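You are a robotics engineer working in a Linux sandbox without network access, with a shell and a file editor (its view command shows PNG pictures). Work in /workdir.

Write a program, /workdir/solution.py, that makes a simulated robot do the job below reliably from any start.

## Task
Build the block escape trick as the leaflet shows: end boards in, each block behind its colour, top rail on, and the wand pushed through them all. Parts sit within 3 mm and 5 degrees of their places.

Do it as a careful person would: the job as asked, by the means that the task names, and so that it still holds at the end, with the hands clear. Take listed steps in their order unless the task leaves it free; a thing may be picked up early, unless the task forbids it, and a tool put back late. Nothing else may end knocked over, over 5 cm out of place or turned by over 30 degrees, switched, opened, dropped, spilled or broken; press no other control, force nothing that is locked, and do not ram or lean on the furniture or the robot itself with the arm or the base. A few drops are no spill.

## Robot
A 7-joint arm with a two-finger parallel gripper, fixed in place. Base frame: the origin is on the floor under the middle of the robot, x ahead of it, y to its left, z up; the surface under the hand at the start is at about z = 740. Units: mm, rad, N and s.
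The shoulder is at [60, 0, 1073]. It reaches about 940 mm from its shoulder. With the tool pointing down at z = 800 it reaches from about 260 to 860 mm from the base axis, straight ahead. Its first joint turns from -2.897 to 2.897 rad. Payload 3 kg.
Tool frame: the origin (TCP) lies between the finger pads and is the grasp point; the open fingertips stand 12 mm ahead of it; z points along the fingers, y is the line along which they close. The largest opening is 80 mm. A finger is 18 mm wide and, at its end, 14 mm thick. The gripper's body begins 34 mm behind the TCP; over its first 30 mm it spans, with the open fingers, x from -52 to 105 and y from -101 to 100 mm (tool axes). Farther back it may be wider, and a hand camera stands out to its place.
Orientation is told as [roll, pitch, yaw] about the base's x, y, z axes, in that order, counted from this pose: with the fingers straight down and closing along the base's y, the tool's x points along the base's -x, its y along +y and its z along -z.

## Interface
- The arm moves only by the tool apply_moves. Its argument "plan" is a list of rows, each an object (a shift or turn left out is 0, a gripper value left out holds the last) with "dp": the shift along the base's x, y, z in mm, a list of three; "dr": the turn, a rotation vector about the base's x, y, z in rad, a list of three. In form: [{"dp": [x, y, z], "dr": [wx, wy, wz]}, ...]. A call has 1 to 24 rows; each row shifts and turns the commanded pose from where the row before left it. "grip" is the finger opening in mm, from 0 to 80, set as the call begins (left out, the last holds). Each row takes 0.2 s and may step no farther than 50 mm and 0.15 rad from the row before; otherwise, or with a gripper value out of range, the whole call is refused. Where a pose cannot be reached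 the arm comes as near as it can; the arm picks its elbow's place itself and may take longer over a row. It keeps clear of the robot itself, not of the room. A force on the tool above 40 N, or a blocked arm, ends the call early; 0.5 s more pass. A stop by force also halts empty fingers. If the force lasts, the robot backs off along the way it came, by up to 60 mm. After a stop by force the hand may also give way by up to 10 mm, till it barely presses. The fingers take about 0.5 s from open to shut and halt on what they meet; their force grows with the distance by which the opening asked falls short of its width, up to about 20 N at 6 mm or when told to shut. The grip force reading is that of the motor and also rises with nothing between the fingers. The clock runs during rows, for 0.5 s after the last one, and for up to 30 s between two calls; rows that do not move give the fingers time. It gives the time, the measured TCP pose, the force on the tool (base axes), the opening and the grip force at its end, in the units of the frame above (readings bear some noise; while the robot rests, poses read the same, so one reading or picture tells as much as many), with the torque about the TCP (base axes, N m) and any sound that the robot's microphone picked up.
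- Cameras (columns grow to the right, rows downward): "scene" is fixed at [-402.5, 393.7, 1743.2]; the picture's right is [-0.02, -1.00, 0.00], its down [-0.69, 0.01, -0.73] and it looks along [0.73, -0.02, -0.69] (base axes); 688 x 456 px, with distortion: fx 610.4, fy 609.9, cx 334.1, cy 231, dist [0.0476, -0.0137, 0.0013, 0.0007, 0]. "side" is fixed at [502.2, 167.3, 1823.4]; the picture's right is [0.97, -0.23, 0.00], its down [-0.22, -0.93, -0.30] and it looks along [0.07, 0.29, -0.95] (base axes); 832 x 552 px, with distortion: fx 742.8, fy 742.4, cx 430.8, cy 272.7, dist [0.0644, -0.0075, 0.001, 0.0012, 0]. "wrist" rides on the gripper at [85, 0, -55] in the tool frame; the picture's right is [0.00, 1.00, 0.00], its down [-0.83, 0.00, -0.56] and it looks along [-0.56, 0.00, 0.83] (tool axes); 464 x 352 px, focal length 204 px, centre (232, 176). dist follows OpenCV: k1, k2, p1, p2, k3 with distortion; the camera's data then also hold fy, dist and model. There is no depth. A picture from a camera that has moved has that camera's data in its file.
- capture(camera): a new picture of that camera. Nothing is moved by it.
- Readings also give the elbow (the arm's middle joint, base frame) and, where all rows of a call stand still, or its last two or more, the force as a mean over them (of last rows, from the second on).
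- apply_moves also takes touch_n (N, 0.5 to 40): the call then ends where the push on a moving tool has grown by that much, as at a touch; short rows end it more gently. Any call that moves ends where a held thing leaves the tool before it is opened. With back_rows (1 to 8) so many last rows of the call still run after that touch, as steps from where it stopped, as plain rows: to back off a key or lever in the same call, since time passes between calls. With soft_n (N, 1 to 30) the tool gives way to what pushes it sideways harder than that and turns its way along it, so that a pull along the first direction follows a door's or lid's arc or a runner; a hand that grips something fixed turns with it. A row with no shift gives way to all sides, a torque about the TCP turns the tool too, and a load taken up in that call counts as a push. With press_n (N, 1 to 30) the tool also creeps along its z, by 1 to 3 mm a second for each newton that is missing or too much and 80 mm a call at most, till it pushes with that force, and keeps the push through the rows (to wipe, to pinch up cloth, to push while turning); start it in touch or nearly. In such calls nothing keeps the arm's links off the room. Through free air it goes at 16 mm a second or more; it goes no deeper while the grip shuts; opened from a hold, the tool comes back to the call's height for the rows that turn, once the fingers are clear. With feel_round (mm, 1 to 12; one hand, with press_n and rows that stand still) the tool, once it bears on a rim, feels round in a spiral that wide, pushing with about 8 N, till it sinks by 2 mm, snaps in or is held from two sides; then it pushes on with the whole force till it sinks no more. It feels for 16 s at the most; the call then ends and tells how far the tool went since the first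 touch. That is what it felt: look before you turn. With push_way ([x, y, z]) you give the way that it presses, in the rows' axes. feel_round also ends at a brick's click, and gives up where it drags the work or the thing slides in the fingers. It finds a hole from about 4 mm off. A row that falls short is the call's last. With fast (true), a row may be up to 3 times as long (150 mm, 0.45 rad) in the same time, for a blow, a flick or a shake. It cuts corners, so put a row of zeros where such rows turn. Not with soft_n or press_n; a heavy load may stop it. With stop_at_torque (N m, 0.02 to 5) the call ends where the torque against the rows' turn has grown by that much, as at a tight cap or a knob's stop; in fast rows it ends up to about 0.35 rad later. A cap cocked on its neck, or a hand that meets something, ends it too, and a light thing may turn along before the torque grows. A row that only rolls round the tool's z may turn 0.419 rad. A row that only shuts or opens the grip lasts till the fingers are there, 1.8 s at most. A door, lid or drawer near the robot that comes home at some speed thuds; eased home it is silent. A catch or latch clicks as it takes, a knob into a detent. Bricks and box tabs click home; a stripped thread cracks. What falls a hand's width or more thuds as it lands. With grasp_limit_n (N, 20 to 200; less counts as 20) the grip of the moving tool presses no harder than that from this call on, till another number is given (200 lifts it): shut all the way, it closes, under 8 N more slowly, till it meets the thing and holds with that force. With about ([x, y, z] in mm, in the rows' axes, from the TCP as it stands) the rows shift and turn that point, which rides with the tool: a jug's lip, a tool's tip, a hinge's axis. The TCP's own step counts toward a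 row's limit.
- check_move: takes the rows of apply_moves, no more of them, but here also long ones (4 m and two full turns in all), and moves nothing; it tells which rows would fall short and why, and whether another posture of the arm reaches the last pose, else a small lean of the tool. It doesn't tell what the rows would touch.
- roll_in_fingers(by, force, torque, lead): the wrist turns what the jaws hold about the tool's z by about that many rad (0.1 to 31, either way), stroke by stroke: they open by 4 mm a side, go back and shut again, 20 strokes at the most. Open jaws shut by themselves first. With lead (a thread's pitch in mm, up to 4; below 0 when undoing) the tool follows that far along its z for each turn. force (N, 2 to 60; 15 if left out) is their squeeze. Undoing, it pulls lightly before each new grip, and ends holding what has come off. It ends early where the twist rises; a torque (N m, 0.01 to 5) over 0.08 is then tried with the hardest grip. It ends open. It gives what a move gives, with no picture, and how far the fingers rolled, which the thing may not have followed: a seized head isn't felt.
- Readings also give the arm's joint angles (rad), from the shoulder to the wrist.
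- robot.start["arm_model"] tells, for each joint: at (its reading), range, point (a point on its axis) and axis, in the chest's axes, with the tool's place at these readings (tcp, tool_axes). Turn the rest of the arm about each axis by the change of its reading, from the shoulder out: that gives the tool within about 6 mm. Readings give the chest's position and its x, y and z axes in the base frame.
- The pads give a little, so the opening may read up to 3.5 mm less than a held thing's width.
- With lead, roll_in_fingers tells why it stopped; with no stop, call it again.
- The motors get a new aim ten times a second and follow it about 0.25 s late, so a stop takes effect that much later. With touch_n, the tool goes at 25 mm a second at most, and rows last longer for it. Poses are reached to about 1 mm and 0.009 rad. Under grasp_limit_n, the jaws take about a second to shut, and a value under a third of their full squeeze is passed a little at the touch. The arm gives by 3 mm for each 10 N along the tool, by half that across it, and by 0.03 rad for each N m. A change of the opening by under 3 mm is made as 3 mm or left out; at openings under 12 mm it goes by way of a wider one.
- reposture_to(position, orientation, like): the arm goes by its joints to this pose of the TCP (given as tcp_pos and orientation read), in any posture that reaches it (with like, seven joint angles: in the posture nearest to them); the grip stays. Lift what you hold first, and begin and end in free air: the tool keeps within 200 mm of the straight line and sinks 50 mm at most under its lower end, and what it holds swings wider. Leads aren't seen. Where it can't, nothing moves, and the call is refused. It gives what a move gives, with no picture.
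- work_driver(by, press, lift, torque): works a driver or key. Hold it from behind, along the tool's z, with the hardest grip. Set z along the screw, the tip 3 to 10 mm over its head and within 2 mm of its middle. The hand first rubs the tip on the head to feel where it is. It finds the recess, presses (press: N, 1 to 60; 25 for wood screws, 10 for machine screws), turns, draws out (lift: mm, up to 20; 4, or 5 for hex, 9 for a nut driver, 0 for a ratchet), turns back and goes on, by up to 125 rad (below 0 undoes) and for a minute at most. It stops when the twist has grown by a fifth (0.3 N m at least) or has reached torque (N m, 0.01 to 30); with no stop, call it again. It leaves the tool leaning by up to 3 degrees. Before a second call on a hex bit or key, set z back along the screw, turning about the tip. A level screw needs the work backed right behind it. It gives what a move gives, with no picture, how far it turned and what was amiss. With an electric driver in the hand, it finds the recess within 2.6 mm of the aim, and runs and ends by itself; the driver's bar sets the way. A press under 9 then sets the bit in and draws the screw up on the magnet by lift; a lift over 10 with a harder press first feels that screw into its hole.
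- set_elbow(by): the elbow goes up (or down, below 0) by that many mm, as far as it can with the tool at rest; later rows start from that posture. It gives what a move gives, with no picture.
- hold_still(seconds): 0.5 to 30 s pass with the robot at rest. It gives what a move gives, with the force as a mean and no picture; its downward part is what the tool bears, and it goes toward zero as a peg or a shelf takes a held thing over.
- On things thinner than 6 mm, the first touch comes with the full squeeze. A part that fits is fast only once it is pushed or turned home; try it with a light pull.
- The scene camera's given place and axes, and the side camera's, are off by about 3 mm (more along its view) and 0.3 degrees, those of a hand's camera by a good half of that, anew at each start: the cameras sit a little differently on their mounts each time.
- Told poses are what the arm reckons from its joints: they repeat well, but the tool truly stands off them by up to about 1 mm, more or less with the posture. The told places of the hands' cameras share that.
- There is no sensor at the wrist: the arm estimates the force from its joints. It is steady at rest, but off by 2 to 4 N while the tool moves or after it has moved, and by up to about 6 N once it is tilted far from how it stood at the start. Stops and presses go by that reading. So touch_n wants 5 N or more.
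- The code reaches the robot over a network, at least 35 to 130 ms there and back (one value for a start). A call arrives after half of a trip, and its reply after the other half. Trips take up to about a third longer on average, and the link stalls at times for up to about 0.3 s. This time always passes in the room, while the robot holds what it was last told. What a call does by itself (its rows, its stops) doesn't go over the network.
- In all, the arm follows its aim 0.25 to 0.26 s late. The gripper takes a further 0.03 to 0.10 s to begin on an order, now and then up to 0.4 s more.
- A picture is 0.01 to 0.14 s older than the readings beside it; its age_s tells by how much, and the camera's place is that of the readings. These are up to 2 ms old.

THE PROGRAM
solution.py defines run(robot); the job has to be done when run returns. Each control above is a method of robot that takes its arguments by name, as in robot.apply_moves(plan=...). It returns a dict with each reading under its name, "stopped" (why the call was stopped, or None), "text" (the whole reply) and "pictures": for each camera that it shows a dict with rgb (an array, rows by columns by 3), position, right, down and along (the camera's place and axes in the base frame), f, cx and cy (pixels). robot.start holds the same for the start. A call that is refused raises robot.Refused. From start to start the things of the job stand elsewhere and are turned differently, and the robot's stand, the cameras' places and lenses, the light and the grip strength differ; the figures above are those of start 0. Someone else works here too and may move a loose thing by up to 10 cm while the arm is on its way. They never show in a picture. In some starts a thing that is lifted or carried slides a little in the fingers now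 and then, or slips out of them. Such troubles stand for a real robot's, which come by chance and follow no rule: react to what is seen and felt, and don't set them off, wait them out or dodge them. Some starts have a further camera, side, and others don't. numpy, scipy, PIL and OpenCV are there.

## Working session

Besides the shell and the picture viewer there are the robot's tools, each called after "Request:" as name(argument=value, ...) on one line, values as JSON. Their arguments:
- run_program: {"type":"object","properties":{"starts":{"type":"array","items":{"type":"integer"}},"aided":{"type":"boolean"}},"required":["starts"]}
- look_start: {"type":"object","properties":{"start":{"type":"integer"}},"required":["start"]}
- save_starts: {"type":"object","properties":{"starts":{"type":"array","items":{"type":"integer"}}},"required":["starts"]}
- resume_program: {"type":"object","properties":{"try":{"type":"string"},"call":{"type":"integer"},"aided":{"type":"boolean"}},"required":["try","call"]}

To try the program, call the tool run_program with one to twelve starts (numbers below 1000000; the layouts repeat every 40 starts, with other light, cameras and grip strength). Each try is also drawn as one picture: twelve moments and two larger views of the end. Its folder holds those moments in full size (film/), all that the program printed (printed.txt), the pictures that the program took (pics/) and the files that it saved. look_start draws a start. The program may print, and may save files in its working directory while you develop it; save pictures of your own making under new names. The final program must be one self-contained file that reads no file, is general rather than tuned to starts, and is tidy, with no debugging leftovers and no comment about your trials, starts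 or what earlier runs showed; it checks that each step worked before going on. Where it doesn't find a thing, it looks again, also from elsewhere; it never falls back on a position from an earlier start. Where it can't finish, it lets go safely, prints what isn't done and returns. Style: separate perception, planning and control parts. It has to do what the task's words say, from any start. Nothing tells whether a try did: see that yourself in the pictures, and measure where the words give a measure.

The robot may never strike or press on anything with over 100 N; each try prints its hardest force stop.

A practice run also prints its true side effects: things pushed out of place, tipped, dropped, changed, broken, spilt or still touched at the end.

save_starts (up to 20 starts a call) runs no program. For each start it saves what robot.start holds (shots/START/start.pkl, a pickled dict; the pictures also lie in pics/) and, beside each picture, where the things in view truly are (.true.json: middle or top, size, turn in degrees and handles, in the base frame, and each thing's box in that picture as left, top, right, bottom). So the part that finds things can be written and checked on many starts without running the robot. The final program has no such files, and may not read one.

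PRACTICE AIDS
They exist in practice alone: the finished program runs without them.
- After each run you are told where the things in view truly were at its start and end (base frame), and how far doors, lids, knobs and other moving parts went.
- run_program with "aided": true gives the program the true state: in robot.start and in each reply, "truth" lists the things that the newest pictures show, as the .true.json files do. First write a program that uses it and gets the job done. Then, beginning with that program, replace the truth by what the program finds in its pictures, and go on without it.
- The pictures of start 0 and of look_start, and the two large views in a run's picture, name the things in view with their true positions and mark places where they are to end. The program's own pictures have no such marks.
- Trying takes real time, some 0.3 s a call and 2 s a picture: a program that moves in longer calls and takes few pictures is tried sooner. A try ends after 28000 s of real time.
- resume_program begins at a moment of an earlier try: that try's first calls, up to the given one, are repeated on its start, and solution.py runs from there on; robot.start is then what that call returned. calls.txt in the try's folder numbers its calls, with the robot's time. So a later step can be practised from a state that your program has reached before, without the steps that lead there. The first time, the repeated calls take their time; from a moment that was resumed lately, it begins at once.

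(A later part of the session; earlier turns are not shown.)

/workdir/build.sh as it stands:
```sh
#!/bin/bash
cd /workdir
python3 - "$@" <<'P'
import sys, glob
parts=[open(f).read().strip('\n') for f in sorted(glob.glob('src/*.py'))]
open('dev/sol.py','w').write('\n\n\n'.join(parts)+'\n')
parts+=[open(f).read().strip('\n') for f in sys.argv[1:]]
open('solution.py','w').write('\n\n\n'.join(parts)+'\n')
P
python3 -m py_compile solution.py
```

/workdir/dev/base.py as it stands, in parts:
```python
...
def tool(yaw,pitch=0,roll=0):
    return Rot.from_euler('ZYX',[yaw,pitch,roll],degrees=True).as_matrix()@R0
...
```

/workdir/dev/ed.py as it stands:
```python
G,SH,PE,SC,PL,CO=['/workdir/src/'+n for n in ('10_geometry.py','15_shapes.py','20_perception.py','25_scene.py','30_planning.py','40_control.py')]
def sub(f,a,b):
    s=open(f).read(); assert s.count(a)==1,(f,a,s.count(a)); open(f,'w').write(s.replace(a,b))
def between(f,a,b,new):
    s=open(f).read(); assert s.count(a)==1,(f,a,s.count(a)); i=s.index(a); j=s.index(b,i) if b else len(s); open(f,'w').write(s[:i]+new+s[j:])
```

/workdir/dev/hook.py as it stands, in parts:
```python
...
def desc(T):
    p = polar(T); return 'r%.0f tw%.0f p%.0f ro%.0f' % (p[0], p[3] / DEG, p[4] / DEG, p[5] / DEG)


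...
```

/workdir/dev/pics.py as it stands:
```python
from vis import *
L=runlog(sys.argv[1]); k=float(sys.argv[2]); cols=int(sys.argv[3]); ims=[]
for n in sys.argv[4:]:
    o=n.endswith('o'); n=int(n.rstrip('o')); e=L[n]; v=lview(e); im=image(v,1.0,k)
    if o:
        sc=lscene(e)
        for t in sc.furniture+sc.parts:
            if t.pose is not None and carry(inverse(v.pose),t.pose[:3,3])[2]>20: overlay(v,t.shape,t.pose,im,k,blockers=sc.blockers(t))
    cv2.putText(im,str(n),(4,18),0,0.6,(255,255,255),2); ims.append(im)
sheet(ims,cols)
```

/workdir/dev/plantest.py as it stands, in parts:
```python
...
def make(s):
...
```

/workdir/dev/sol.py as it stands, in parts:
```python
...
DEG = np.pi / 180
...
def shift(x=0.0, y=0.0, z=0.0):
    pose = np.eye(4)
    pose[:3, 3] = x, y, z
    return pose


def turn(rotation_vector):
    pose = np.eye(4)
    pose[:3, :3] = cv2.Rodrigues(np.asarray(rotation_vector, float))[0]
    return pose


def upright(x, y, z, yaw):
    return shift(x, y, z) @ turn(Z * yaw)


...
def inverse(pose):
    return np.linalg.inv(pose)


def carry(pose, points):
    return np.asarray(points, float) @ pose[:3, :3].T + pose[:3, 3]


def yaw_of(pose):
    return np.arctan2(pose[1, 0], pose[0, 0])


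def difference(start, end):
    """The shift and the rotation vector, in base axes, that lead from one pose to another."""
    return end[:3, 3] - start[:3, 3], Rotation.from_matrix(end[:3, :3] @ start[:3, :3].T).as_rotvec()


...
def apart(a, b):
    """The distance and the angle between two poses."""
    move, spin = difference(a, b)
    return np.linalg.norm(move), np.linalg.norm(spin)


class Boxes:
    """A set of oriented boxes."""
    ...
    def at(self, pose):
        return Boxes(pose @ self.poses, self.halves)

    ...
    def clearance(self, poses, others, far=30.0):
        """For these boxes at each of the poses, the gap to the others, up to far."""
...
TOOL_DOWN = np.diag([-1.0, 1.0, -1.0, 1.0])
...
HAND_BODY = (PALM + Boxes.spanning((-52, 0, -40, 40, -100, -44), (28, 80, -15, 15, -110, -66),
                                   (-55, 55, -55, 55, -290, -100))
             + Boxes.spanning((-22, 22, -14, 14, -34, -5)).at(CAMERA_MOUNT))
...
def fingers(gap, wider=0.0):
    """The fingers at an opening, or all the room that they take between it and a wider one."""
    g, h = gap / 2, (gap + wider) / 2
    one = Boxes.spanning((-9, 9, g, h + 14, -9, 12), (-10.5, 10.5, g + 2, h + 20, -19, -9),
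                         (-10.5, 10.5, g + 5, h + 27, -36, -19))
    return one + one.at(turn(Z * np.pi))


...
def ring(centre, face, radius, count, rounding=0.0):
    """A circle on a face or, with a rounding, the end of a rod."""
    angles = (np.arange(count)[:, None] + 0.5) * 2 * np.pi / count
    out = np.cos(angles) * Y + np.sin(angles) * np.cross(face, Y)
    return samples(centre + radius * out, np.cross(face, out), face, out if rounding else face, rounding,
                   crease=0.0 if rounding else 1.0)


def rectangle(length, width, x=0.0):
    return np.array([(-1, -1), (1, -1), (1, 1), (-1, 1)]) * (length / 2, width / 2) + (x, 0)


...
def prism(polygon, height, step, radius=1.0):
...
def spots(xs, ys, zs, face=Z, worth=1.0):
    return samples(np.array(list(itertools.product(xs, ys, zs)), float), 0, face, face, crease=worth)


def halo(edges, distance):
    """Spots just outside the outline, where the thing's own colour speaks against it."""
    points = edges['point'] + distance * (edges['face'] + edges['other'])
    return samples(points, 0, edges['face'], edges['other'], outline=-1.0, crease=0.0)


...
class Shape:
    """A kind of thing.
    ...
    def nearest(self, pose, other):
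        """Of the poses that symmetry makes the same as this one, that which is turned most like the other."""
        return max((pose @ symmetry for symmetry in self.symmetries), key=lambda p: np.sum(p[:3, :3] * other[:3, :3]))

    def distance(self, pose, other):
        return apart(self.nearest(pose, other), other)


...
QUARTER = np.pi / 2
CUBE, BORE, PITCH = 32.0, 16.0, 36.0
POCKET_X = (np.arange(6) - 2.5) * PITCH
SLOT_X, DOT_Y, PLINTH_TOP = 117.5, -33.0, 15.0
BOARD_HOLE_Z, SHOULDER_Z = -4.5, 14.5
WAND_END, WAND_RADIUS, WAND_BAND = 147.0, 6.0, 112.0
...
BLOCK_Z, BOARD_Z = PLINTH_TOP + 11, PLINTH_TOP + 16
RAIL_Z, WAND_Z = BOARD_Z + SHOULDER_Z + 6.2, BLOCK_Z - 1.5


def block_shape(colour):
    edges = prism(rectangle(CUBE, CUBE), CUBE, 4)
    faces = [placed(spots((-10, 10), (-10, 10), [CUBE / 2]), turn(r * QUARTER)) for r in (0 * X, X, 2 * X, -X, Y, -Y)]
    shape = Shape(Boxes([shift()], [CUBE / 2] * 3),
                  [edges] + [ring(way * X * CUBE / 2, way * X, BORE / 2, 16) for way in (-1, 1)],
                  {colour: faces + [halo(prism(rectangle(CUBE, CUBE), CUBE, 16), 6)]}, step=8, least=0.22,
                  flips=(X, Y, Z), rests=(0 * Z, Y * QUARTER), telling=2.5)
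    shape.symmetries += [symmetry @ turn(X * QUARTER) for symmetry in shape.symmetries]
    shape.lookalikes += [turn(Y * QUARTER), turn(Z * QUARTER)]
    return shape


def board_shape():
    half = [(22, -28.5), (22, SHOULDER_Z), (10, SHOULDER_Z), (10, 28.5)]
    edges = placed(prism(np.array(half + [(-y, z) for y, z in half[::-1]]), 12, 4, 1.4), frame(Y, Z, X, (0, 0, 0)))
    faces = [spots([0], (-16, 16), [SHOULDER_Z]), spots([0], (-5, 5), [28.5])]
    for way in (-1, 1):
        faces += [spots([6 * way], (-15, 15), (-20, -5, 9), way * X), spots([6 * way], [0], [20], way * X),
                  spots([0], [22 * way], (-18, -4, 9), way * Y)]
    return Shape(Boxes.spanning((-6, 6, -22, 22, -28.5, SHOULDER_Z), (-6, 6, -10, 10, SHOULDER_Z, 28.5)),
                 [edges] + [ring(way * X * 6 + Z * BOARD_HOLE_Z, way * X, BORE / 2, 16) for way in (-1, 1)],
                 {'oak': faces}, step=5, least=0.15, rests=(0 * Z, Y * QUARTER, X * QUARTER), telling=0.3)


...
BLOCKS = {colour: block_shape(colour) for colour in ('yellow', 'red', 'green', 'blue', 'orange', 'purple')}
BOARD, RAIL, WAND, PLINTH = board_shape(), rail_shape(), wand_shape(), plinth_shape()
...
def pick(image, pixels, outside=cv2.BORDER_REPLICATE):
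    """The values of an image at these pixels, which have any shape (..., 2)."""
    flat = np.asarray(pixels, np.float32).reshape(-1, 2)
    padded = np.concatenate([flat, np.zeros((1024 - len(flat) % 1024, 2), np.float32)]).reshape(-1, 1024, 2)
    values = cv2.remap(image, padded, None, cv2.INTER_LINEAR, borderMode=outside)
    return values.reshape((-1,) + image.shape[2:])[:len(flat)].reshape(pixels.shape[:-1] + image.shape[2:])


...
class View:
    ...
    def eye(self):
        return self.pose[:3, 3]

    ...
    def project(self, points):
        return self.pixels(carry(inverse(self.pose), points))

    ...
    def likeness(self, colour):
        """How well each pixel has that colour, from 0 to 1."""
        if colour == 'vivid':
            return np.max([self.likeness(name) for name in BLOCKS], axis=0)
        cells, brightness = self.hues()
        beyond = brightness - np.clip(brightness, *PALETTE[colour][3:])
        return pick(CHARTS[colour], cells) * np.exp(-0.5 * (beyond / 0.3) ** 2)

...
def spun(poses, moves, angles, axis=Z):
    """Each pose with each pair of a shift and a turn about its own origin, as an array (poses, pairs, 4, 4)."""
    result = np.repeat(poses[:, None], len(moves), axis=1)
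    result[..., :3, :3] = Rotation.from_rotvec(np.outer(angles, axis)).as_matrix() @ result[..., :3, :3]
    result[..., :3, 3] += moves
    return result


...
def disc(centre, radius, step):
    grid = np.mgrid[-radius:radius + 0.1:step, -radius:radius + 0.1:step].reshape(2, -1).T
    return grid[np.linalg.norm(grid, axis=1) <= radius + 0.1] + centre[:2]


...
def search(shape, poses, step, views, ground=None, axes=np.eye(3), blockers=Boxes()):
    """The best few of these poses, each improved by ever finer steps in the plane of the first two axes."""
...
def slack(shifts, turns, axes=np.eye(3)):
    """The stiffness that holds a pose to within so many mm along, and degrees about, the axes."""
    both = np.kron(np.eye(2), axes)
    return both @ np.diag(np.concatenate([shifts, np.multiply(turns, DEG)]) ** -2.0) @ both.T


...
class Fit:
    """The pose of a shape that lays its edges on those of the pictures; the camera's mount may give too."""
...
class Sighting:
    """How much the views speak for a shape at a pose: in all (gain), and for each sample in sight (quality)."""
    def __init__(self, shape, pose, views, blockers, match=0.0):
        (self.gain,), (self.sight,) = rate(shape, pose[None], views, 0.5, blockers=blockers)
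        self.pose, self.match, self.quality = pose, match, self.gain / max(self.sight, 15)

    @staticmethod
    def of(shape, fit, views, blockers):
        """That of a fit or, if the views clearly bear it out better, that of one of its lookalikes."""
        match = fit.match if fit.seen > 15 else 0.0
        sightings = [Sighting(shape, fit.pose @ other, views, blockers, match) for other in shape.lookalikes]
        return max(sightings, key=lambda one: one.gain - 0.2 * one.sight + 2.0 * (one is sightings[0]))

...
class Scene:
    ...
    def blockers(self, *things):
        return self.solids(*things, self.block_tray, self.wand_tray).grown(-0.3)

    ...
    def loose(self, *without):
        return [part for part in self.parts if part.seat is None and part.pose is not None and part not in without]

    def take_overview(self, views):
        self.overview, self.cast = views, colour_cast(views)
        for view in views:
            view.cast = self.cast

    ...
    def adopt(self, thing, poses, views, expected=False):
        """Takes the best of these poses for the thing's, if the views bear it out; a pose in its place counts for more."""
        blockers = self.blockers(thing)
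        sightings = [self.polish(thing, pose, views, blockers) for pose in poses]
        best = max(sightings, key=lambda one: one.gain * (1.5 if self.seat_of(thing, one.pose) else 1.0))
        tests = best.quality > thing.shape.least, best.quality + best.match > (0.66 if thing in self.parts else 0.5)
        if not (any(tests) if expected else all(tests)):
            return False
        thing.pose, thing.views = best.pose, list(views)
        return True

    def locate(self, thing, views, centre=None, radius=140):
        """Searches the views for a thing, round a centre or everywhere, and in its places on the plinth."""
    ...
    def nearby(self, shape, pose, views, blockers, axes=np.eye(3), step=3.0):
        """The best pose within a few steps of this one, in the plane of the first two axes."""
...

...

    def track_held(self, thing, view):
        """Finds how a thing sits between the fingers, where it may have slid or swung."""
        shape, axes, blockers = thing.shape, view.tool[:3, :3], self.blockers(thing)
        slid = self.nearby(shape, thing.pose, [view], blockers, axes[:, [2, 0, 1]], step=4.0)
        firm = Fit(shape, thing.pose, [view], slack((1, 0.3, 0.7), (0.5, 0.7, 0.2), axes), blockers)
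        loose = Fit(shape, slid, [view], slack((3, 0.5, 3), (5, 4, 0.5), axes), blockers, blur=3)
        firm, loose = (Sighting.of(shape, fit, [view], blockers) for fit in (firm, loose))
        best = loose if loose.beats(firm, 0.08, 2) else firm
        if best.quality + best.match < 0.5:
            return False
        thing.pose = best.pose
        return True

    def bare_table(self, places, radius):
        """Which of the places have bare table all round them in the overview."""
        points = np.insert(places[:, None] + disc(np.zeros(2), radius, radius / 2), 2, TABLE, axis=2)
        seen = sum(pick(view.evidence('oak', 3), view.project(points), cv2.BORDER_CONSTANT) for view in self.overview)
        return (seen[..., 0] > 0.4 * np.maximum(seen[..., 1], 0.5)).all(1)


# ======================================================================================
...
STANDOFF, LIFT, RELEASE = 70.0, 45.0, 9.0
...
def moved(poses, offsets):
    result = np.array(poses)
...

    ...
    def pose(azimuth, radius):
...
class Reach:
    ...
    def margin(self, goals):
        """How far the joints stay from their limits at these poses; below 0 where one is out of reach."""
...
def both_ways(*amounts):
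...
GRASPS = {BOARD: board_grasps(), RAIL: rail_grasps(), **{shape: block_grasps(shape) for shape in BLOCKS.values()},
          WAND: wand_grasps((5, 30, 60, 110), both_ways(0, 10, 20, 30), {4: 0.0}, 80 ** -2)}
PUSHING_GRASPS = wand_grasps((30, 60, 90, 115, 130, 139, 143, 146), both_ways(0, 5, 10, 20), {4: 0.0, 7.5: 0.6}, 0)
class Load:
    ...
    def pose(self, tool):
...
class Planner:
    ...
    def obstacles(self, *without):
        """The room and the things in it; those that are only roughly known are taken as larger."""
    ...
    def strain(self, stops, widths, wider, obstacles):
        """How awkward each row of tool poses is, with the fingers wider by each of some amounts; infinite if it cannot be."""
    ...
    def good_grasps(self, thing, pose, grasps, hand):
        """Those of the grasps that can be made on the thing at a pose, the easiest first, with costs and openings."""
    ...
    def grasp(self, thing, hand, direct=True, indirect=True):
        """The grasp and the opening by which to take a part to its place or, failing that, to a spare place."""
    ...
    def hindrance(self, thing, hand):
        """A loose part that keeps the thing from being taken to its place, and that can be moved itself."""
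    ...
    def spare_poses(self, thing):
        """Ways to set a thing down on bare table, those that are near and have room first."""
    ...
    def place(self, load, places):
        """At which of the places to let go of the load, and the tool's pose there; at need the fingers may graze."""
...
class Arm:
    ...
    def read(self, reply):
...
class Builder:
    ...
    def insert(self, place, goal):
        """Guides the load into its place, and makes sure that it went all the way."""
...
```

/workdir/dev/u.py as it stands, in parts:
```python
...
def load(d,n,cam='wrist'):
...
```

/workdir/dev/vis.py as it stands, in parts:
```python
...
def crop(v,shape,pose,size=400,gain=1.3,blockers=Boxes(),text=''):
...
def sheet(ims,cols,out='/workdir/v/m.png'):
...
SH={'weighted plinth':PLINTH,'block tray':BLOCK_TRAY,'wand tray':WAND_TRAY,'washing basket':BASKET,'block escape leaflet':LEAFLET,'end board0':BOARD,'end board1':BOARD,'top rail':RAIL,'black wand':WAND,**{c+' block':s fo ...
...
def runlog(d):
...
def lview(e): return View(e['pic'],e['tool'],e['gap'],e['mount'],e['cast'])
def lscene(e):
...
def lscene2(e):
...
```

```bash
cd /workdir/dev && cat > t28.py <<'E'
from vis import *
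ims=[]
for a in sys.argv[1:]:
    run,n=a.split(':'); e=runlog(run)[int(n)]
    sc=lscene(e); t=sc.held; v=lview(e); shape=t.shape; axes=v.tool[:3,:3]; b=sc.blockers(t); P=t.pose
    print(a,[(q['tilt'],q['yaw']) for q in e['truth'] if q['name']==t.name],'believed tilt',np.arccos(np.abs(P[2,:3]).max())/DEG,'yaw',yaw_of(P)/DEG)
    slid = sc.nearby(shape, P, [v], b, axes[:, [2, 0, 1]], step=4.0)
    for f in (Fit(shape, P, [v], slack((1, 0.3, 0.7), (0.5, 0.7, 0.2), axes), b),Fit(shape, slid, [v], slack((3, 0.5, 3), (5, 4, 0.5), axes), b, blur=3)):
        s=Sighting.of(shape,f,[v],b); ims.append(crop(v,shape,s.pose,300,1.0,b,'g%.0f/%.0f m%.2f'%(s.gain,s.sight,s.match)))
sheet(ims,6)
E
python3 t28.py 015_start117:21 014_start14:19 015_start91:34
```

```text
015_start117:21 [(0, -88.0)] believed tilt 0.25296674660868207 yaw 92.09103398645142
014_start14:19 [(15, 5.0)] believed tilt 0.10479398909653702 yaw -174.81591627250472
015_start91:34 [(0, -39.0)] believed tilt 0.03559794315034554 yaw 140.89032182266942
```

View /workdir/v/m.png

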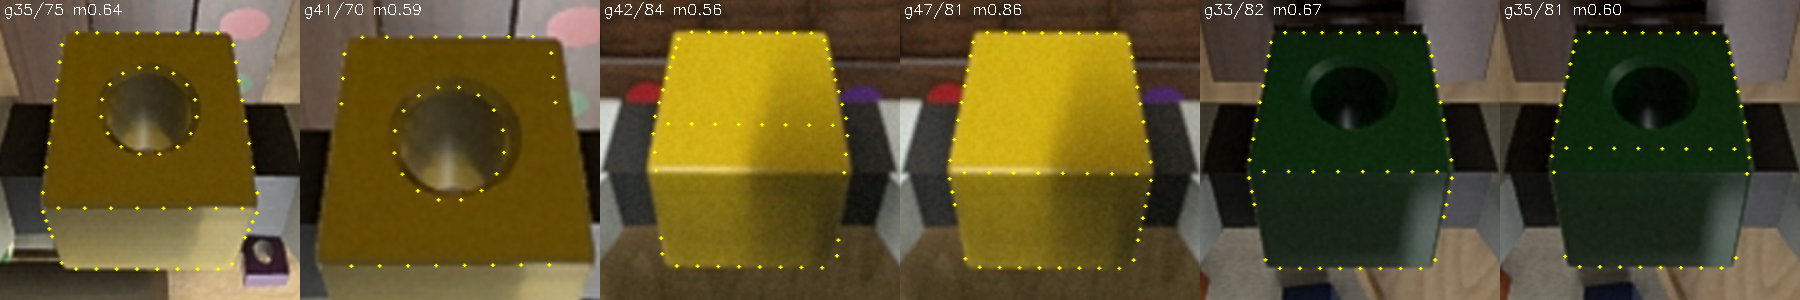

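```bash
cd /workdir/dev && grep -E "p3[3-6]\]" ../runs/015_start91/hook.txt | cut -c1-170 | sed 's/  */ /g' | grep -v plinth; cat > t29.py <<'E'
from vis import *
# collect (view, true-oriented fitted pose) of blocks that stand level
D=[]
for d in sorted(glob.glob('/workdir/runs/01[45]*/log.pkl'))+sorted(glob.glob('/workdir/runs/012*/log.pkl')):
    run=d.split('/')[-2]; L=runlog(run)
    ev=pickle.load(open(d,'rb'))['events']
    for q in ev:
        if q['kind'] not in('track','held') or 'block' not in q['name'] or q['pose'] is False: continue
        e=L[q['pic']]; T=[t for t in e['truth'] if t['name']==q['name']]
        if not T: continue
        T=T[0]; P=q['pose']
        if np.linalg.norm(P[:3,3]-T['centre'])>2.5 or T['tilt']>2 and abs(T['tilt']-90)>2 and abs(T['tilt']-180)>2: continue
        if T['tilt']>2: continue
        U=upright(*P[:3,3],T['yaw']*DEG); sh=BLOCKS[q['name'].split()[0]]
        c=max((sh.nearest(P@o,U) for o in sh.lookalikes),key=lambda p:np.sum(p[:3,:3]*U[:3,:3]))
        if apart(c,U)[1]>4*DEG: continue
        D.append((run,q['pic'],q['kind'],q['name'],c))
pickle.dump(D,open('/tmp/holes.pkl','wb')); print(len(D))
E
python3 t29.py; cat > t30.py <<'E'
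from vis import *
D=pickle.load(open('/tmp/holes.pkl','rb')); logs={}
R=[(r,dp) for r in (7.5,8,8.5,9,9.5) for dp in (0,0.7,1.4)]
shapes=[Shape(Boxes([shift()],[16]*3),[ring(w*X*(16-dp),w*X,r,16) for w in (-1,1)],{'red':[spots([0],[0],[0],worth=0)]},8,0.2) for r,dp in R]
out=[]; last=None
for run,n,kind,name,P in D:
    if run!=last: L=runlog(run); last=run
    e=L[n]; v=lview(e); sc=lscene(e); t=sc.blocks[name.split()[0]]; b=sc.blockers(t)
    S=[Sighting(s,P,[v],b) for s in shapes]
    if S[3].sight<8: continue
    col=name.split()[0]; eye=carry(inverse(P),v.eye); w=np.sign(eye[0])
    lk=pick(v.likeness(col),v.project(carry(P,[(16*w,0,0),(16*w,3,0),(16*w,-3,0),(16*w,0,3),(16*w,0,-3)]))).mean()
    out.append((kind=='held',list(BLOCKS).index(col),lk,*[s.gain/s.sight for s in S]))
out=np.array(out)
for h in (0,1):
    o=out[out[:,0]==h]; print('held' if h else 'track',len(o)); print(o[:,3:].mean(0).reshape(5,3).T); print('10%',np.percentile(o[:,3:],10,axis=0).reshape(5,3).T.ravel())
print('likeness in hole',[(c,np.percentile(out[out[:,1]==k,2],[50,90]).round(2)) for k,c in enumerate(BLOCKS)])
E
python3 t30.py
```

```text
[212s c118 p33] track green block True [ 0.1 -0.3 -0.3] [0. 0.2 0.5] q30/0.25 err [ 0.4 -0.6 0. ] -0.3 
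[217s c121 p33] SEIZE green block w32 gap46 at [-0. 0. 6.] r785 tw74 p-0 ro0 read 31.7 off [-1.1 0. 0.3] [ 0. -0.3 0. ]
[222s c125 p34] held green block True [ 0.8 -0.2 -0.7] [ 0.6 0.3 90. ] q33/0.40 err [-0.1 0.5 -0.7] 89.9
[226s c127 p35] held green block True [-0.3 -0.2 -1.6] [-13.3 -0.6 -0. ] q44/0.53 err [-0. 0.6 -2.3] -89.2
[227s c129 p36] held green block True [ 0.3 -0.4 0.2] [0.1 0.1 0. ] q48/0.57 err [-0.2 0.1 -2. ] -89.6 tilt12
[231s c132 p36] touch [-0. 0.9 -2.9] [ 0.1 -0.2 0.2] [0.4, -1.8, 3.5]
[231s c132 p36] INSERT r483 tw78 p12 ro-1 spare end [-0.9 0.7 1.2] [ 0.2 -0.1 -0.1] touch [0.4, -1.8, 3.5]
429
track 109
[[ 0.37  0.41  0.4   0.35  0.25]
 [ 0.41  0.32  0.27  0.23  0.15]
 [ 0.5   0.33  0.15  0.04 -0.02]]
10% [ 0.29  0.31  0.29  0.22  0.12  0.29  0.22  0.16  0.09  0.    0.42  0.24  0.04 -0.07 -0.13]
held 123
[[0.28 0.35 0.44 0.34 0.09]
 [0.44 0.29 0.28 0.2  0.08]
 [0.59 0.36 0.12 0.04 0.04]]
10% [ 0.07  0.15  0.28  0.21 -0.03  0.33  0.15  0.14  0.09 -0.01  0.5   0.24  0.02 -0.06 -0.04]
likeness in hole [('yellow', array([0.36, 0.91])), ('red', array([0.46, 0.74])), ('green', array([0.05, 0.13])), ('blue', array([0.81, 0.96])), ('orange', array([0.23, 0.76])), ('purple', array([0.16, 0.65]))]
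```

```bash
cd /workdir/dev && sed -i 's/R=\[(r,dp) for r in (7.5,8,8.5,9,9.5) for dp in (0,0.7,1.4)\]/R=[(r,dp) for r in (6.6,7,7.3,7.6,8) for dp in (1.0,1.5,2.1)]/' t30.py && python3 t30.py | head -11
```

```text
track 109
[[0.62 0.58 0.52 0.44 0.31]
 [0.63 0.6  0.55 0.47 0.32]
 [0.51 0.47 0.42 0.35 0.24]]
10% [0.52 0.46 0.4  0.33 0.21 0.55 0.51 0.46 0.37 0.22 0.37 0.34 0.28 0.21 0.12]
held 123
[[0.62 0.63 0.59 0.48 0.31]
 [0.64 0.67 0.64 0.57 0.37]
 [0.62 0.65 0.63 0.55 0.38]]
10% [0.41 0.48 0.47 0.37 0.19 0.45 0.54 0.55 0.47 0.25 0.4  0.53 0.53 0.49 0.32]
likeness in hole [('yellow', array([0.36, 0.91])), ('red', array([0.46, 0.74])), ('green', array([0.05, 0.13])), ('blue', array([0.81, 0.96])), ('orange', array([0.23, 0.76])), ('purple', array([0.16, 0.65]))]
```

```bash
cd /workdir/dev && python3 - <<'E'
from ed import *
sub(SH,"""                  [edges] + [ring(way * X * CUBE / 2, way * X, BORE / 2, 16) for way in (-1, 1)],
""","""                  [edges] + [bore(0 * X, CUBE)],
""")
sub(SH,"def block_shape(colour):",'''def bore(centre, length):
    """The chamfered mouths of a hole for the wand."""
    return np.concatenate([ring(centre + way * X * (length / 2 - depth), way * X, radius, count)
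                           for way in (-1, 1) for radius, depth, count in ((6.9, 1.4, 18), (8.4, 0, 8))])


def block_shape(colour):''')
E
cp sol.py sol_old.py; cd .. && ./build.sh dev/hook.py && cd dev && cat > t31.py <<'E'
from vis import *
import sol_old
D=pickle.load(open('/tmp/holes.pkl','rb')); out=[]; last=None
for run,n,kind,name,P in D:
    if run!=last: L=runlog(run); last=run
    e=L[n]; v=lview(e); sc=lscene(e); col=name.split()[0]; t=sc.blocks[col]; b=sc.blockers(t); row=[]
    for sh in (sol_old.BLOCKS[col],BLOCKS[col]):
        S=[Sighting(sh,P@o,[v],b) for o in sh.lookalikes]; m=[s.gain-0.2*s.sight for s in S]
        row+=[m[0]-min(m[1:]),m[0]-max(m[1:]),S[0].quality]
    out.append((kind=='held',*row))
out=np.array(out)
for h in (0,1):
    o=out[out[:,0]==h]
    for k,nm in ((1,'old'),(4,'new')): print('held' if h else 'track',nm,len(o),'vs worst',np.percentile(o[:,k],[0,5,50]),'vs best',np.percentile(o[:,k+1],[0,1,5,25,50]),'q',np.percentile(o[:,k+2],[0,5,50]))
# boards
R=[(r,dp) for r in (6.5,7,7.5,8,8.5,9) for dp in (0,0.7,1.4)]
for hz in (-5.5,-5,-4.5,-4):
  shapes=[Shape(BOARD.solids,[ring(w*X*(6-dp)+Z*hz,w*X,r,16) for w in (-1,1)],{'red':[spots([0],[0],[0],worth=0)]},8,0.2) for r,dp in R]; o=[]
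  for d in sorted(glob.glob('/workdir/runs/015*/log.pkl')):
    run=d.split('/')[-2]; L=runlog(run)
    for q in pickle.load(open(d,'rb'))['events']:
        if q['kind']=='track' and 'board' in q['name'] and q['pose'] is not False:
            v=lview(L[q['pic']]); S=[Sighting(s,q['pose'],[v],Boxes()) for s in shapes]
            if S[3].sight>8 and q['pic']<30: o.append([s.gain/s.sight for s in S])
  print(hz,len(o),np.mean(o,0).reshape(6,3).T.ravel())
E
python3 t31.py
```

```text
track old 292 vs worst [3.42 5.17 6.91] vs best [-0.   -0.    0.    2.04  3.77] q [-0.01  0.12  0.47]
track new 292 vs worst [ 4.8   8.95 11.66] vs best [-0.   -0.    0.    5.6   8.21] q [-0.01  0.1   0.48]
held old 137 vs worst [1.58 2.48 8.13] vs best [-2.06 -1.81 -1.15  0.96  3.29] q [0.24 0.32 0.45]
held new 137 vs worst [ 7.17 10.38 19.85] vs best [-0.04  1.78  5.88  8.36 11.14] q [0.29 0.37 0.49]
-5.5 9 [-0.02  0.03  0.13  0.25  0.34  0.33  0.1   0.15  0.2   0.27  0.33  0.31  0.25  0.29  0.28  0.25  0.19  0.12]
-5 9 [0.03 0.09 0.18 0.29 0.36 0.34 0.16 0.22 0.24 0.27 0.29 0.24 0.27 0.32 0.3  0.22 0.13 0.04]
-4.5 9 [ 0.09  0.15  0.21  0.3   0.36  0.33  0.23  0.27  0.27  0.26  0.22  0.16  0.26  0.31  0.27  0.18  0.06 -0.04]
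-4 9 [ 0.13  0.2   0.25  0.3   0.33  0.28  0.27  0.32  0.29  0.23  0.15  0.06  0.23  0.25  0.22  0.12  0.   -0.1 ]
```

```bash
cd /workdir/dev && python3 - <<'E'
from ed import *
sub(SH,"""                  [edges] + [bore(0 * X, CUBE)],
                  {colour:""","""                  [edges, bore(0 * X, CUBE)],
                  {colour:""")
between(SH,"    shape = Shape(Boxes([shift()], [CUBE / 2] * 3),","    shape.symmetries += [symmetry @","""    shape = Shape(Boxes([shift()], [CUBE / 2] * 3), [edges, bore(0 * X, CUBE)],
                  {colour: faces + [halo(prism(rectangle(CUBE, CUBE), CUBE, 16), 6)]}, step=8, least=0.22,
                  flips=(X, Y, Z), rests=(0 * Z, Y * QUARTER), telling=2.5)
""")
sub(SH,"""                 [edges] + [ring(way * X * 6 + Z * BOARD_HOLE_Z, way * X, BORE / 2, 16) for way in (-1, 1)],
                 {'oak': faces}, step=5, least=0.15, rests=(0 * Z, Y * QUARTER, X * QUARTER), telling=0.3)""",
"""                 [edges, bore(Z * (BLOCK_Z - BOARD_Z), 12)], {'oak': faces}, step=5, least=0.15,
                 rests=(0 * Z, Y * QUARTER, X * QUARTER), telling=0.3)""")
sub(SH,"CUBE, BORE, PITCH = 32.0, 16.0, 36.0","CUBE, PITCH = 32.0, 36.0")
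sub(SH,"BOARD_HOLE_Z, SHOULDER_Z = -4.5, 14.5","SHOULDER_Z = 14.5")
sub(SH,"BLOCK_Z - 1.5","BLOCK_Z - 1")
sub(SC,"        self.pose, self.match, self.quality = pose, match, self.gain / max(self.sight, 15)\n","        self.pose, self.match, self.quality = pose, match, self.gain / max(self.sight, 15)\n        self.merit = self.quality + self.match\n")
sub(SC,"best.quality + best.match > (0.66","best.merit > (0.66")
between(SC,"    def track_held(self","    def bare_table(",'''    def track_held(self, thing, view):
        """Finds how a thing sits between the fingers, where it may have slid or swung."""
        shape, axes, blockers = thing.shape, view.tool[:3, :3], self.blockers(thing)
        swings = np.arange(-0.55, 0.56, 3.5 / shape.radius)
        slides = np.insert(disc(np.zeros(2), 20, 4), 1, 0, axis=1)
        moves = spun(np.eye(4)[None], np.repeat(slides, len(swings), axis=0), np.tile(swings, len(slides)), Y)[0]
        far = search(shape, view.tool @ moves @ inverse(view.tool) @ thing.pose, 4.0, [view], axes=axes[:, [2, 0, 1]], blockers=blockers)

        def fitted(start, shifts, turns, blur):
            return Sighting.of(shape, Fit(shape, start, [view], slack(shifts, turns, axes), blockers, blur), [view], blockers)

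        options = [(0.0, fitted(thing.pose, (1, 0.4, 0.7), (0.5, 0.7, 0.3), 2)), (0.07, fitted(thing.pose, (3, 0.5, 3), (1, 3, 0.5), 4))]
        options += [(0.17, fitted(start, (3, 0.5, 3), (5, 4, 0.5), 3)) for start in far[:3]]
        _, best = max(options, key=lambda option: option[1].merit - option[0])
        if best.merit < 0.5:
            return False
        thing.pose = best.pose
        return True

''')
E
cd .. && ./build.sh dev/hook.py && cd dev && cat > t32.py <<'E'
from vis import *
import time
NM={'wand':'black wand'}; N=np.linalg.norm; rng=np.random.default_rng(0); R=[]
for d in sorted(glob.glob(f'/workdir/runs/01[1245]*/log.pkl')):
    run=d.split('/')[-2]; L=runlog(run); last=None; k=0
    for n,e in L.items():
        if not e['load']: continue
        k=k+1 if last==e['load'][0] else 0; last=e['load'][0]
        if k>1: continue
        sc=lscene(e); t=sc.held; v=lview(e); shape=t.shape; axes=v.tool[:3,:3]; P=t.pose
        T=[q for q in e['truth'] if q['name']==NM.get(t.name,t.name)]
        if not T or e['gap']<5: continue
        T=min(T,key=lambda q:N(P[:3,3]-q['centre'])); t0=time.time()
        ok=sc.track_held(t,v); Q=t.pose; dt=time.time()-t0
        err=(Q[:3,3]-T['centre'])@axes; ang=shape.distance(Q,P)[1]/DEG; moved_=N(P[:3,3]-T['centre'])
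        if not ok or N(err)>2.5 or ang>2.5 or moved_>3: print(run,n,t.name,ok,'moved %.0f'%moved_,'err',err.round(1),'ang %.0f'%ang,'tilt',T['tilt'] if t.name!='wand' else '')
        if N(err)<2.5:
            M=v.tool@shift(rng.uniform(-4,4),0,-rng.uniform(0,7))@turn(Y*rng.uniform(-1,1)*(15 if shape.radius<100 else 5)*DEG)@inverse(v.tool)
            t.pose=M@Q; ok=sc.track_held(t,v); m,s=difference(Q,shape.nearest(t.pose,Q))
            R.append((t.name.split()[-1],N((m@axes)[1:] if t.name=='wand' else m),N((s@axes)[1:])/DEG,dt))
for k in ('block','board','rail','wand'):
    a=np.array([r[1:] for r in R if r[0]==k]); print(k,len(a),'pos',np.percentile(a[:,0],[50,75,90,100]),'ang',np.percentile(a[:,1],[50,75,90,100]),'t',a[:,2].mean().round(2))
E
python3 t32.py
```

```text
011_start0 47 top rail True moved 25 err [ 8.8  0.6 -2.6] ang 11 tilt 14
011_start0 48 top rail True moved 7 err [-0.9  0.5 -0. ] ang 4 tilt 7
011_start5 13 end board True moved 17 err [ 0.8 -0.8  0.5] ang 2 tilt 2
011_start5 38 purple block True moved 9 err [ 0.4 -0.7  0.3] ang 3 tilt 3
012_start14 20 yellow block True moved 2 err [0.  0.4 0.8] ang 15 tilt 15
014_start14 19 yellow block True moved 2 err [-1.1 -1.1 -0.3] ang 15 tilt 15
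014_start22 36 blue block True moved 2 err [ 0.5  0.5 -0.3] ang 4 tilt 5
014_start45 36 purple block True moved 6 err [-0.8 -0.4  1. ] ang 90 tilt 0
015_start106 21 end board True moved 13 err [-0.2  0.9  0.8] ang 1 tilt 0
015_start117 22 yellow block True moved 13 err [-6.3 -1.1 11.6] ang 0 tilt 20
015_start80 12 end board True moved 15 err [-0.6 -0.3  0.3] ang 0 tilt 0
015_start80 45 top rail True moved 23 err [-0.8  0.6 -0.8] ang 13 tilt 16
015_start91 35 green block True moved 1 err [-0.1 -0.5  0.7] ang 90 tilt 1
015_start91 59 wand True moved 17 err [-16.7  -0.3   1.7] ang 0 tilt 
block 128 pos [0.18 0.26 0.42 8.96] ang [ 0.29  0.46  0.98 29.63] t 0.1
board 36 pos [ 0.36  2.14  3.9  21.56] ang [ 0.81  8.19 13.48 34.48] t 0.11
rail 19 pos [0.47 1.03 2.25 4.04] ang [0.18 0.36 0.6  3.99] t 0.16
wand 20 pos [1.72 2.54 4.6  9.46] ang [1.2  2.06 3.02 4.9 ] t 0.17
```

```bash
cd /workdir/dev && python3 - <<'E'
from ed import *
sub(PL,"both_ways(0, 10, 20, 30), {4: 0.0}, 80 ** -2)}","both_ways(0, 10, 20, 30), {4: 0.0, 7.5: 1.0}, 80 ** -2)}")
E
cd .. && ./build.sh dev/hook.py; grep -n "" runs/015_start81/hook.txt | sed -n '36,52p' | cut -c1-200 | sed 's/  */ /g'; cd dev; python3 pics.py 015_start81 1.2 3 18o 20o 21o
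```

```text
36:[129s c66 p22] plinth True [ 0.1 -0. 0.1] [ 0. -0. 0.] q0.44 err [ 0. -0.1 0.3] -0.5
37:[133s c69 p22] touch [ 0.1 0.3 -13.2] [ 0. -0. 0.2] [-0.8, -0.3, 0.8]
38:[135s c70 p22] touch [-0.1 0.1 -3.4] [-0. 0. 0.] [-1.4, -0.4, 0.9]
39:[135s c70 p22] INSERT r473 tw181 p0 ro0 mouth [0. 0.5 1. ] [-0.1 -0. 0.2] -> [0. 0.5 1. ] [-0.1 -0. 0.2] n0 end [-0.4 0. 0.9] [ 0. -0. -0.2] touch [-1.4, -0.4, 0.9]
40:[138s c73 p23] plinth True [-0.2 -0.2 0.3] [-0. -0. 0.] q0.37 err [ 0.1 -0.4 0.6] -0.4
41:[138s c73 p23] track end board True [ 0.2 0.1 -0.1] [ 0. 0. -0.6] q22/0.33 err [-0.9 0.5 0.3] -1.1 SEAT [ 0.2 0.1 -0.1] [ 0. 0. -0.6]
42:[143s c75 p24] track yellow block True [ 0.2 0.3 -0.2] [-0.1 0. -0.3] q53/0.51 err [-0.4 -0.2 0.3] -0.2 
43:[148s c78 p24] SEIZE yellow block w32 gap46 at [0. 0. 6.] r679 tw53 p0 ro-0 read 31.8 off [0.1 0. 0.6] [0. 0.1 0. ]
44:[151s c81 p24] STOP stopped in row 5: the held thing left the tool; the commanded pose is now the measured one [] [603.3, 294.5, 864.6] [-1.5, 0.8, -0.6] 0.0 [0.833, 0.518, -0.351, 1.95, 0.26, 0
45:[151s c81 p24] SETBACK in move : the arm was stopped on its way 
46:[151s c81 p24] HUNT yellow block
47:[156s c85 p26] locate yellow block True [589.9 387.9 762.8] q128/0.49 err [-0.1 -0.1 0.8] 82.4 tilt90
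48:[156s c85 p26] SETBACK in carry_on : there is no way to take hold of the yellow block 
49:[156s c85 p26] HUNT yellow block
50:[163s c89 p28] locate yellow block True [590. 388. 763.1] q134/0.51 err [-0. -0. 1.1] 10.6 tilt90
51:[163s c89 p28] SETBACK in carry_on : there is no way to take hold of the yellow block 
52:[163s c89 p28] HUNT yellow block
```

```bash
cd /workdir/dev; python3 pics.py 015_start81 1.5 2 27o 28o; cat > t33.py <<'E'
from plantest import *
Lg=runlog('015_start81'); e=Lg[29]; e2=Lg[28]; sc=lscene2(e); _,pl,_=make(1); pl.scene=sc
sc.take_overview([lview(Lg[n]) for n in range(1,9)])
t=sc.blocks['yellow']; sc.locate(t,[lview(Lg[27]),lview(Lg[28])],np.array([590,388]))
print(inverse(sc.block_tray.pose)@t.pose)
for p in sc.loose(): print(p.name,carry(inverse(sc.block_tray.pose),p.pose[:3,3]),round(yaw_of(inverse(sc.block_tray.pose)@p.pose)/DEG),len(pl.good_grasps(p,p.pose,GRASPS[p.shape],e['tool'])[0]),bool(pl.grasp(p,e['tool'],indirect=False)),bool(pl.grasp(p,e['tool'],direct=False)))
print(pl.hindrance(t,e['tool']))
E
python3 t33.py
```

```text
[[-0.    0.93  0.36 62.05]
 [-0.    0.36 -0.93 28.2 ]
 [-1.   -0.    0.   22.96]
 [ 0.    0.    0.    1.  ]]
yellow block [62.05 28.2  22.96] -141 0 False False
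red block [-65.98  65.2   22.09] 7 43 True True
green block [-0.27  1.08 22.55] -5 36 False True
blue block [-13.11  49.9   22.21] -173 14 False True
orange block [-66.1    1.12  22.25] -90 72 True True
purple block [65.72 64.74 22.31] 0 0 False False
top rail [-536.3  -217.15   22.29] 8 240 True True
wand [-543.98 -162.1    23.36] 8 240 True True
None
```

View /workdir/v/m.png

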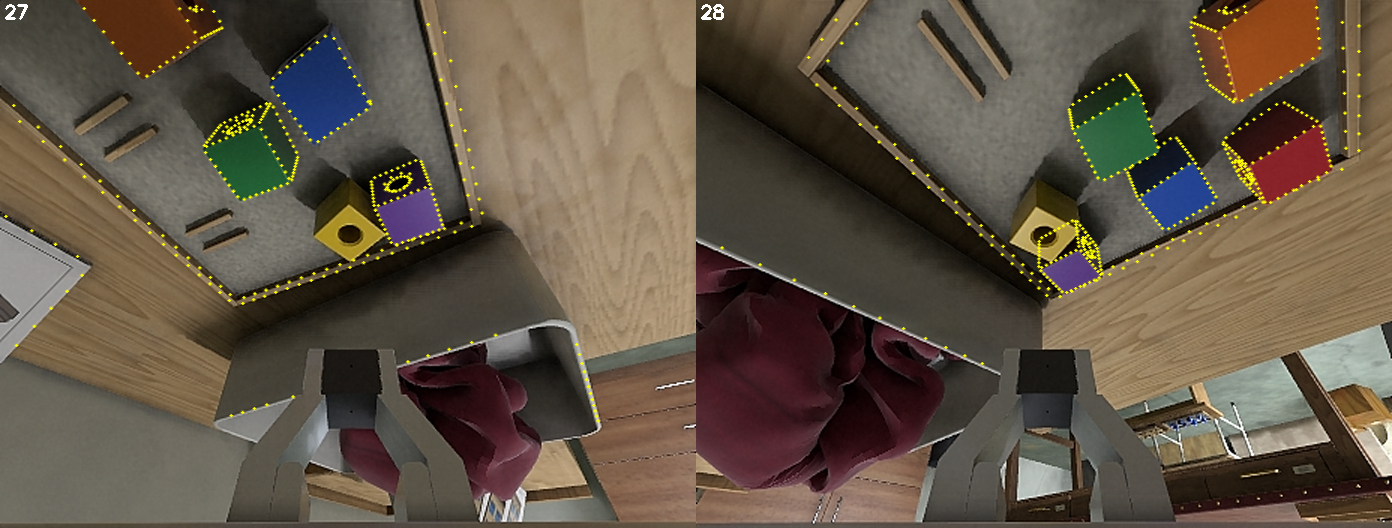

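```bash
cd /workdir/dev && python3 - <<'E'
from ed import *
between(PL,"    def hindrance(self, thing, hand):","    def spare_poses(",'''    def could_take(self, thing, hand, changes):
        """Whether the thing could be taken on its way, if some parts were at other poses, or at none."""
        before = {part: part.pose for part in changes}
        for part, pose in changes.items():
            part.pose = pose
        chosen = self.grasp(thing, hand)
        for part, pose in before.items():
            part.pose = pose
        return bool(chosen)

    def hindrance(self, thing, hand, together=False):
        """A loose part that can be moved and that, alone or together with others, keeps the thing from its place."""
        parts = sorted(self.scene.loose(thing), key=lambda p: apart(p.pose, thing.pose)[0])
        for part in parts:
            if self.could_take(thing, hand, dict.fromkeys(parts if together else [part])) and self.grasp(part, hand, direct=False):
                return part
        return None

    def slides(self, part):
        """Ways to slide a part along with the shut fingers, as (cost, the part, the tool's first pose, the shift)."""
        solids, corners = part.shape.solids, part.shape.solids.at(part.pose).corners()
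        low, high = corners[:, 2].min(), corners[:, 2].max()
        others, found = self.obstacles(part), []
        for angle, length in itertools.product(yaw_of(part.pose) + np.arange(16) * np.pi / 8, (20, 35)):
            way = np.array([np.cos(angle), np.sin(angle), 0])
            track = [moved(part.pose, way * share * length + 3 * Z) for share in (0.3, 0.6, 1)]
            if solids.clearance(track, others).min() < -1:
                continue
            behind = part.pose[:3, 3] + way * ((corners - part.pose[:3, 3]) @ way).min()
            tips = shift(*(behind - 3 * way)[:2], low + 0.3 * (min(high - low, CUBE))) @ turn(Z * angle)
            tools = np.array([tips @ turn(Y * pitch * DEG) @ turn(Z * side * np.pi) @ shift(-9 * (1 - 2 * side), 0, 12) @ TOOL_DOWN
                              for pitch in (0, 15, 30) for side in (0, 1)])
            ends = moved(tools, way * (length + 3))
            stops = np.stack([tools, (tools + ends) / 2, ends, moved(tools, STANDOFF * Z), moved(ends, STANDOFF * Z)], 1)
            cost = self.strain(stops, np.zeros(len(tools)), [0], others)[0] - 0.3 * solids.clearance(track[-1], others, 3.0)
            found.append((cost.min() - length / 20, part, tools[cost.argmin()], way * length))
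        return [slide for slide in found if np.isfinite(slide[0])]

    def slide(self, thing, hand):
        """A way to slide the thing, or a part next to it, so that the thing can then be taken."""
        near = [part for part in self.scene.loose() if part.shape.solids.clearance(part.pose, thing.shape.solids.at(thing.pose))[0] < 30]
        for _, part, tool, way in sorted((slide for part in near for slide in self.slides(part)), key=lambda s: s[0])[:30]:
            if self.could_take(thing, hand, {part: moved(part.pose, way)}):
                return part, tool, way
        return None

''')
E
cd .. && ./build.sh dev/hook.py; cd dev; cat >> t33.py <<'E'
t0=time.time(); r=pl.slide(t,e['tool']); print(time.time()-t0, r and (r[0].name,desc(r[1]),r[2]@sc.block_tray.pose[:3,:3],carry(inverse(sc.block_tray.pose),r[1][:3,3])))
for s in pl.slides(t): print(round(s[0],1),desc(s[2]),s[3]@sc.block_tray.pose[:3,:3],fingers(0).clearance(s[2],t.shape.solids.at(t.pose)),HAND_BODY.clearance(s[2],t.shape.solids.at(t.pose)))
E
python3 t33.py | tail -n +14
```

```text
0.047033071517944336 None
0.9 r634 tw48 p-0 ro0 [20.    0.01 -0.05] [1.5] [25.59]
```

```bash
cd /workdir/dev; cat > t34.py <<'E'
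exec(open('t33.py').read().split('print(inverse')[0])
Tr=sc.block_tray.pose; print(np.unique(carry(inverse(Tr),sc.basket.shape.solids.at(sc.basket.pose).corners()).round(),axis=0))
ob=pl.obstacles(t)
for x in (88,95):
  for pitch in (-30,-15,0,15,30,45):
    for side in (0,1):
        tips=Tr@shift(x,28,16)@turn(Z*np.pi)
        T=tips @ turn(Y * pitch * DEG) @ turn(Z * side * np.pi) @ shift(-9 * (1 - 2 * side), 0, 12) @ TOOL_DOWN
        print(x,pitch,side,desc(T),fingers(0).clearance(T,ob),HAND_BODY.clearance(T,ob),HAND_BODY.clearance(moved(T,70*Z),ob),pl.reach.margin(T[None]))
E
python3 t34.py
```

```text
[[ 126.  126.   -1.]
 [ 126.  126.   84.]
 [ 149.  109.   84.]
 [ 149.  109.  147.]
 [ 169. -171.   -0.]
 [ 170. -171.   85.]
 [ 187. -148.   85.]
 [ 187. -148.  148.]
 [ 337.  137.   84.]
 [ 337.  137.  147.]
 [ 354.  159.   -1.]
 [ 354.  159.   84.]
 [ 375. -120.   84.]
 [ 375. -120.  147.]
 [ 397. -137.   -1.]
 [ 397. -137.   84.]]
88 -30 0 r685 tw223 p-30 ro-0 [-2.39] [-71.55] [-45.09] [-0.04]
88 -30 1 r685 tw43 p30 ro0 [-2.39] [-71.55] [-40.33] [0.31]
88 -15 0 r684 tw223 p-15 ro-0 [-1.16] [-43.62] [-33.41] [-0.09]
88 -15 1 r684 tw43 p15 ro0 [-1.16] [-41.04] [-18.23] [0.67]
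88 0 0 r682 tw224 p0 ro-0 [3.5] [-39.55] [-3.24] [-0.26]
88 0 1 r682 tw44 p-0 ro0 [3.5] [-17.71] [0.88] [0.57]
88 15 0 r679 tw224 p15 ro-0 [0.66] [-32.85] [22.59] [-0.66]
88 15 1 r679 tw44 p-15 ro0 [0.66] [-2.72] [17.32] [0.33]
88 30 0 r677 tw224 p30 ro-0 [0.66] [0.45] [30.] [-1.3]
88 30 1 r677 tw44 p-30 ro0 [0.66] [-11.99] [30.] [0.29]
88 45 0 r674 tw224 p45 ro-0 [-1.5] [-8.72] [30.] [-1.79]
88 45 1 r674 tw44 p-45 ro0 [-1.5] [-13.7] [28.21] [0.45]
95 -30 0 r690 tw223 p-30 ro-0 [-4.47] [-71.53] [-45.11] [-0.04]
95 -30 1 r690 tw43 p30 ro0 [-4.47] [-71.53] [-46.34] [0.26]
95 -15 0 r689 tw223 p-15 ro-0 [-0.5] [-44.97] [-33.39] [-0.09]
95 -15 1 r689 tw43 p15 ro0 [-0.5] [-44.97] [-24.93] [0.64]
95 0 0 r687 tw223 p0 ro-0 [3.5] [-39.57] [-3.22] [-0.25]
95 0 1 r687 tw43 p-0 ro0 [3.5] [-17.71] [-6.05] [0.59]
95 15 0 r684 tw223 p15 ro-0 [5.6] [-39.77] [22.61] [-0.65]
95 15 1 r684 tw43 p-15 ro0 [5.6] [-6.11] [10.4] [0.33]
95 30 0 r682 tw223 p30 ro-0 [0.65] [-6.46] [30.] [-1.28]
95 30 1 r682 tw43 p-30 ro0 [0.65] [-12.68] [29.82] [0.29]
95 45 0 r679 tw224 p45 ro-0 [-1.48] [-3.77] [30.] [-1.78]
95 45 1 r679 tw44 p-45 ro0 [-1.48] [-17.91] [28.23] [0.44]
```

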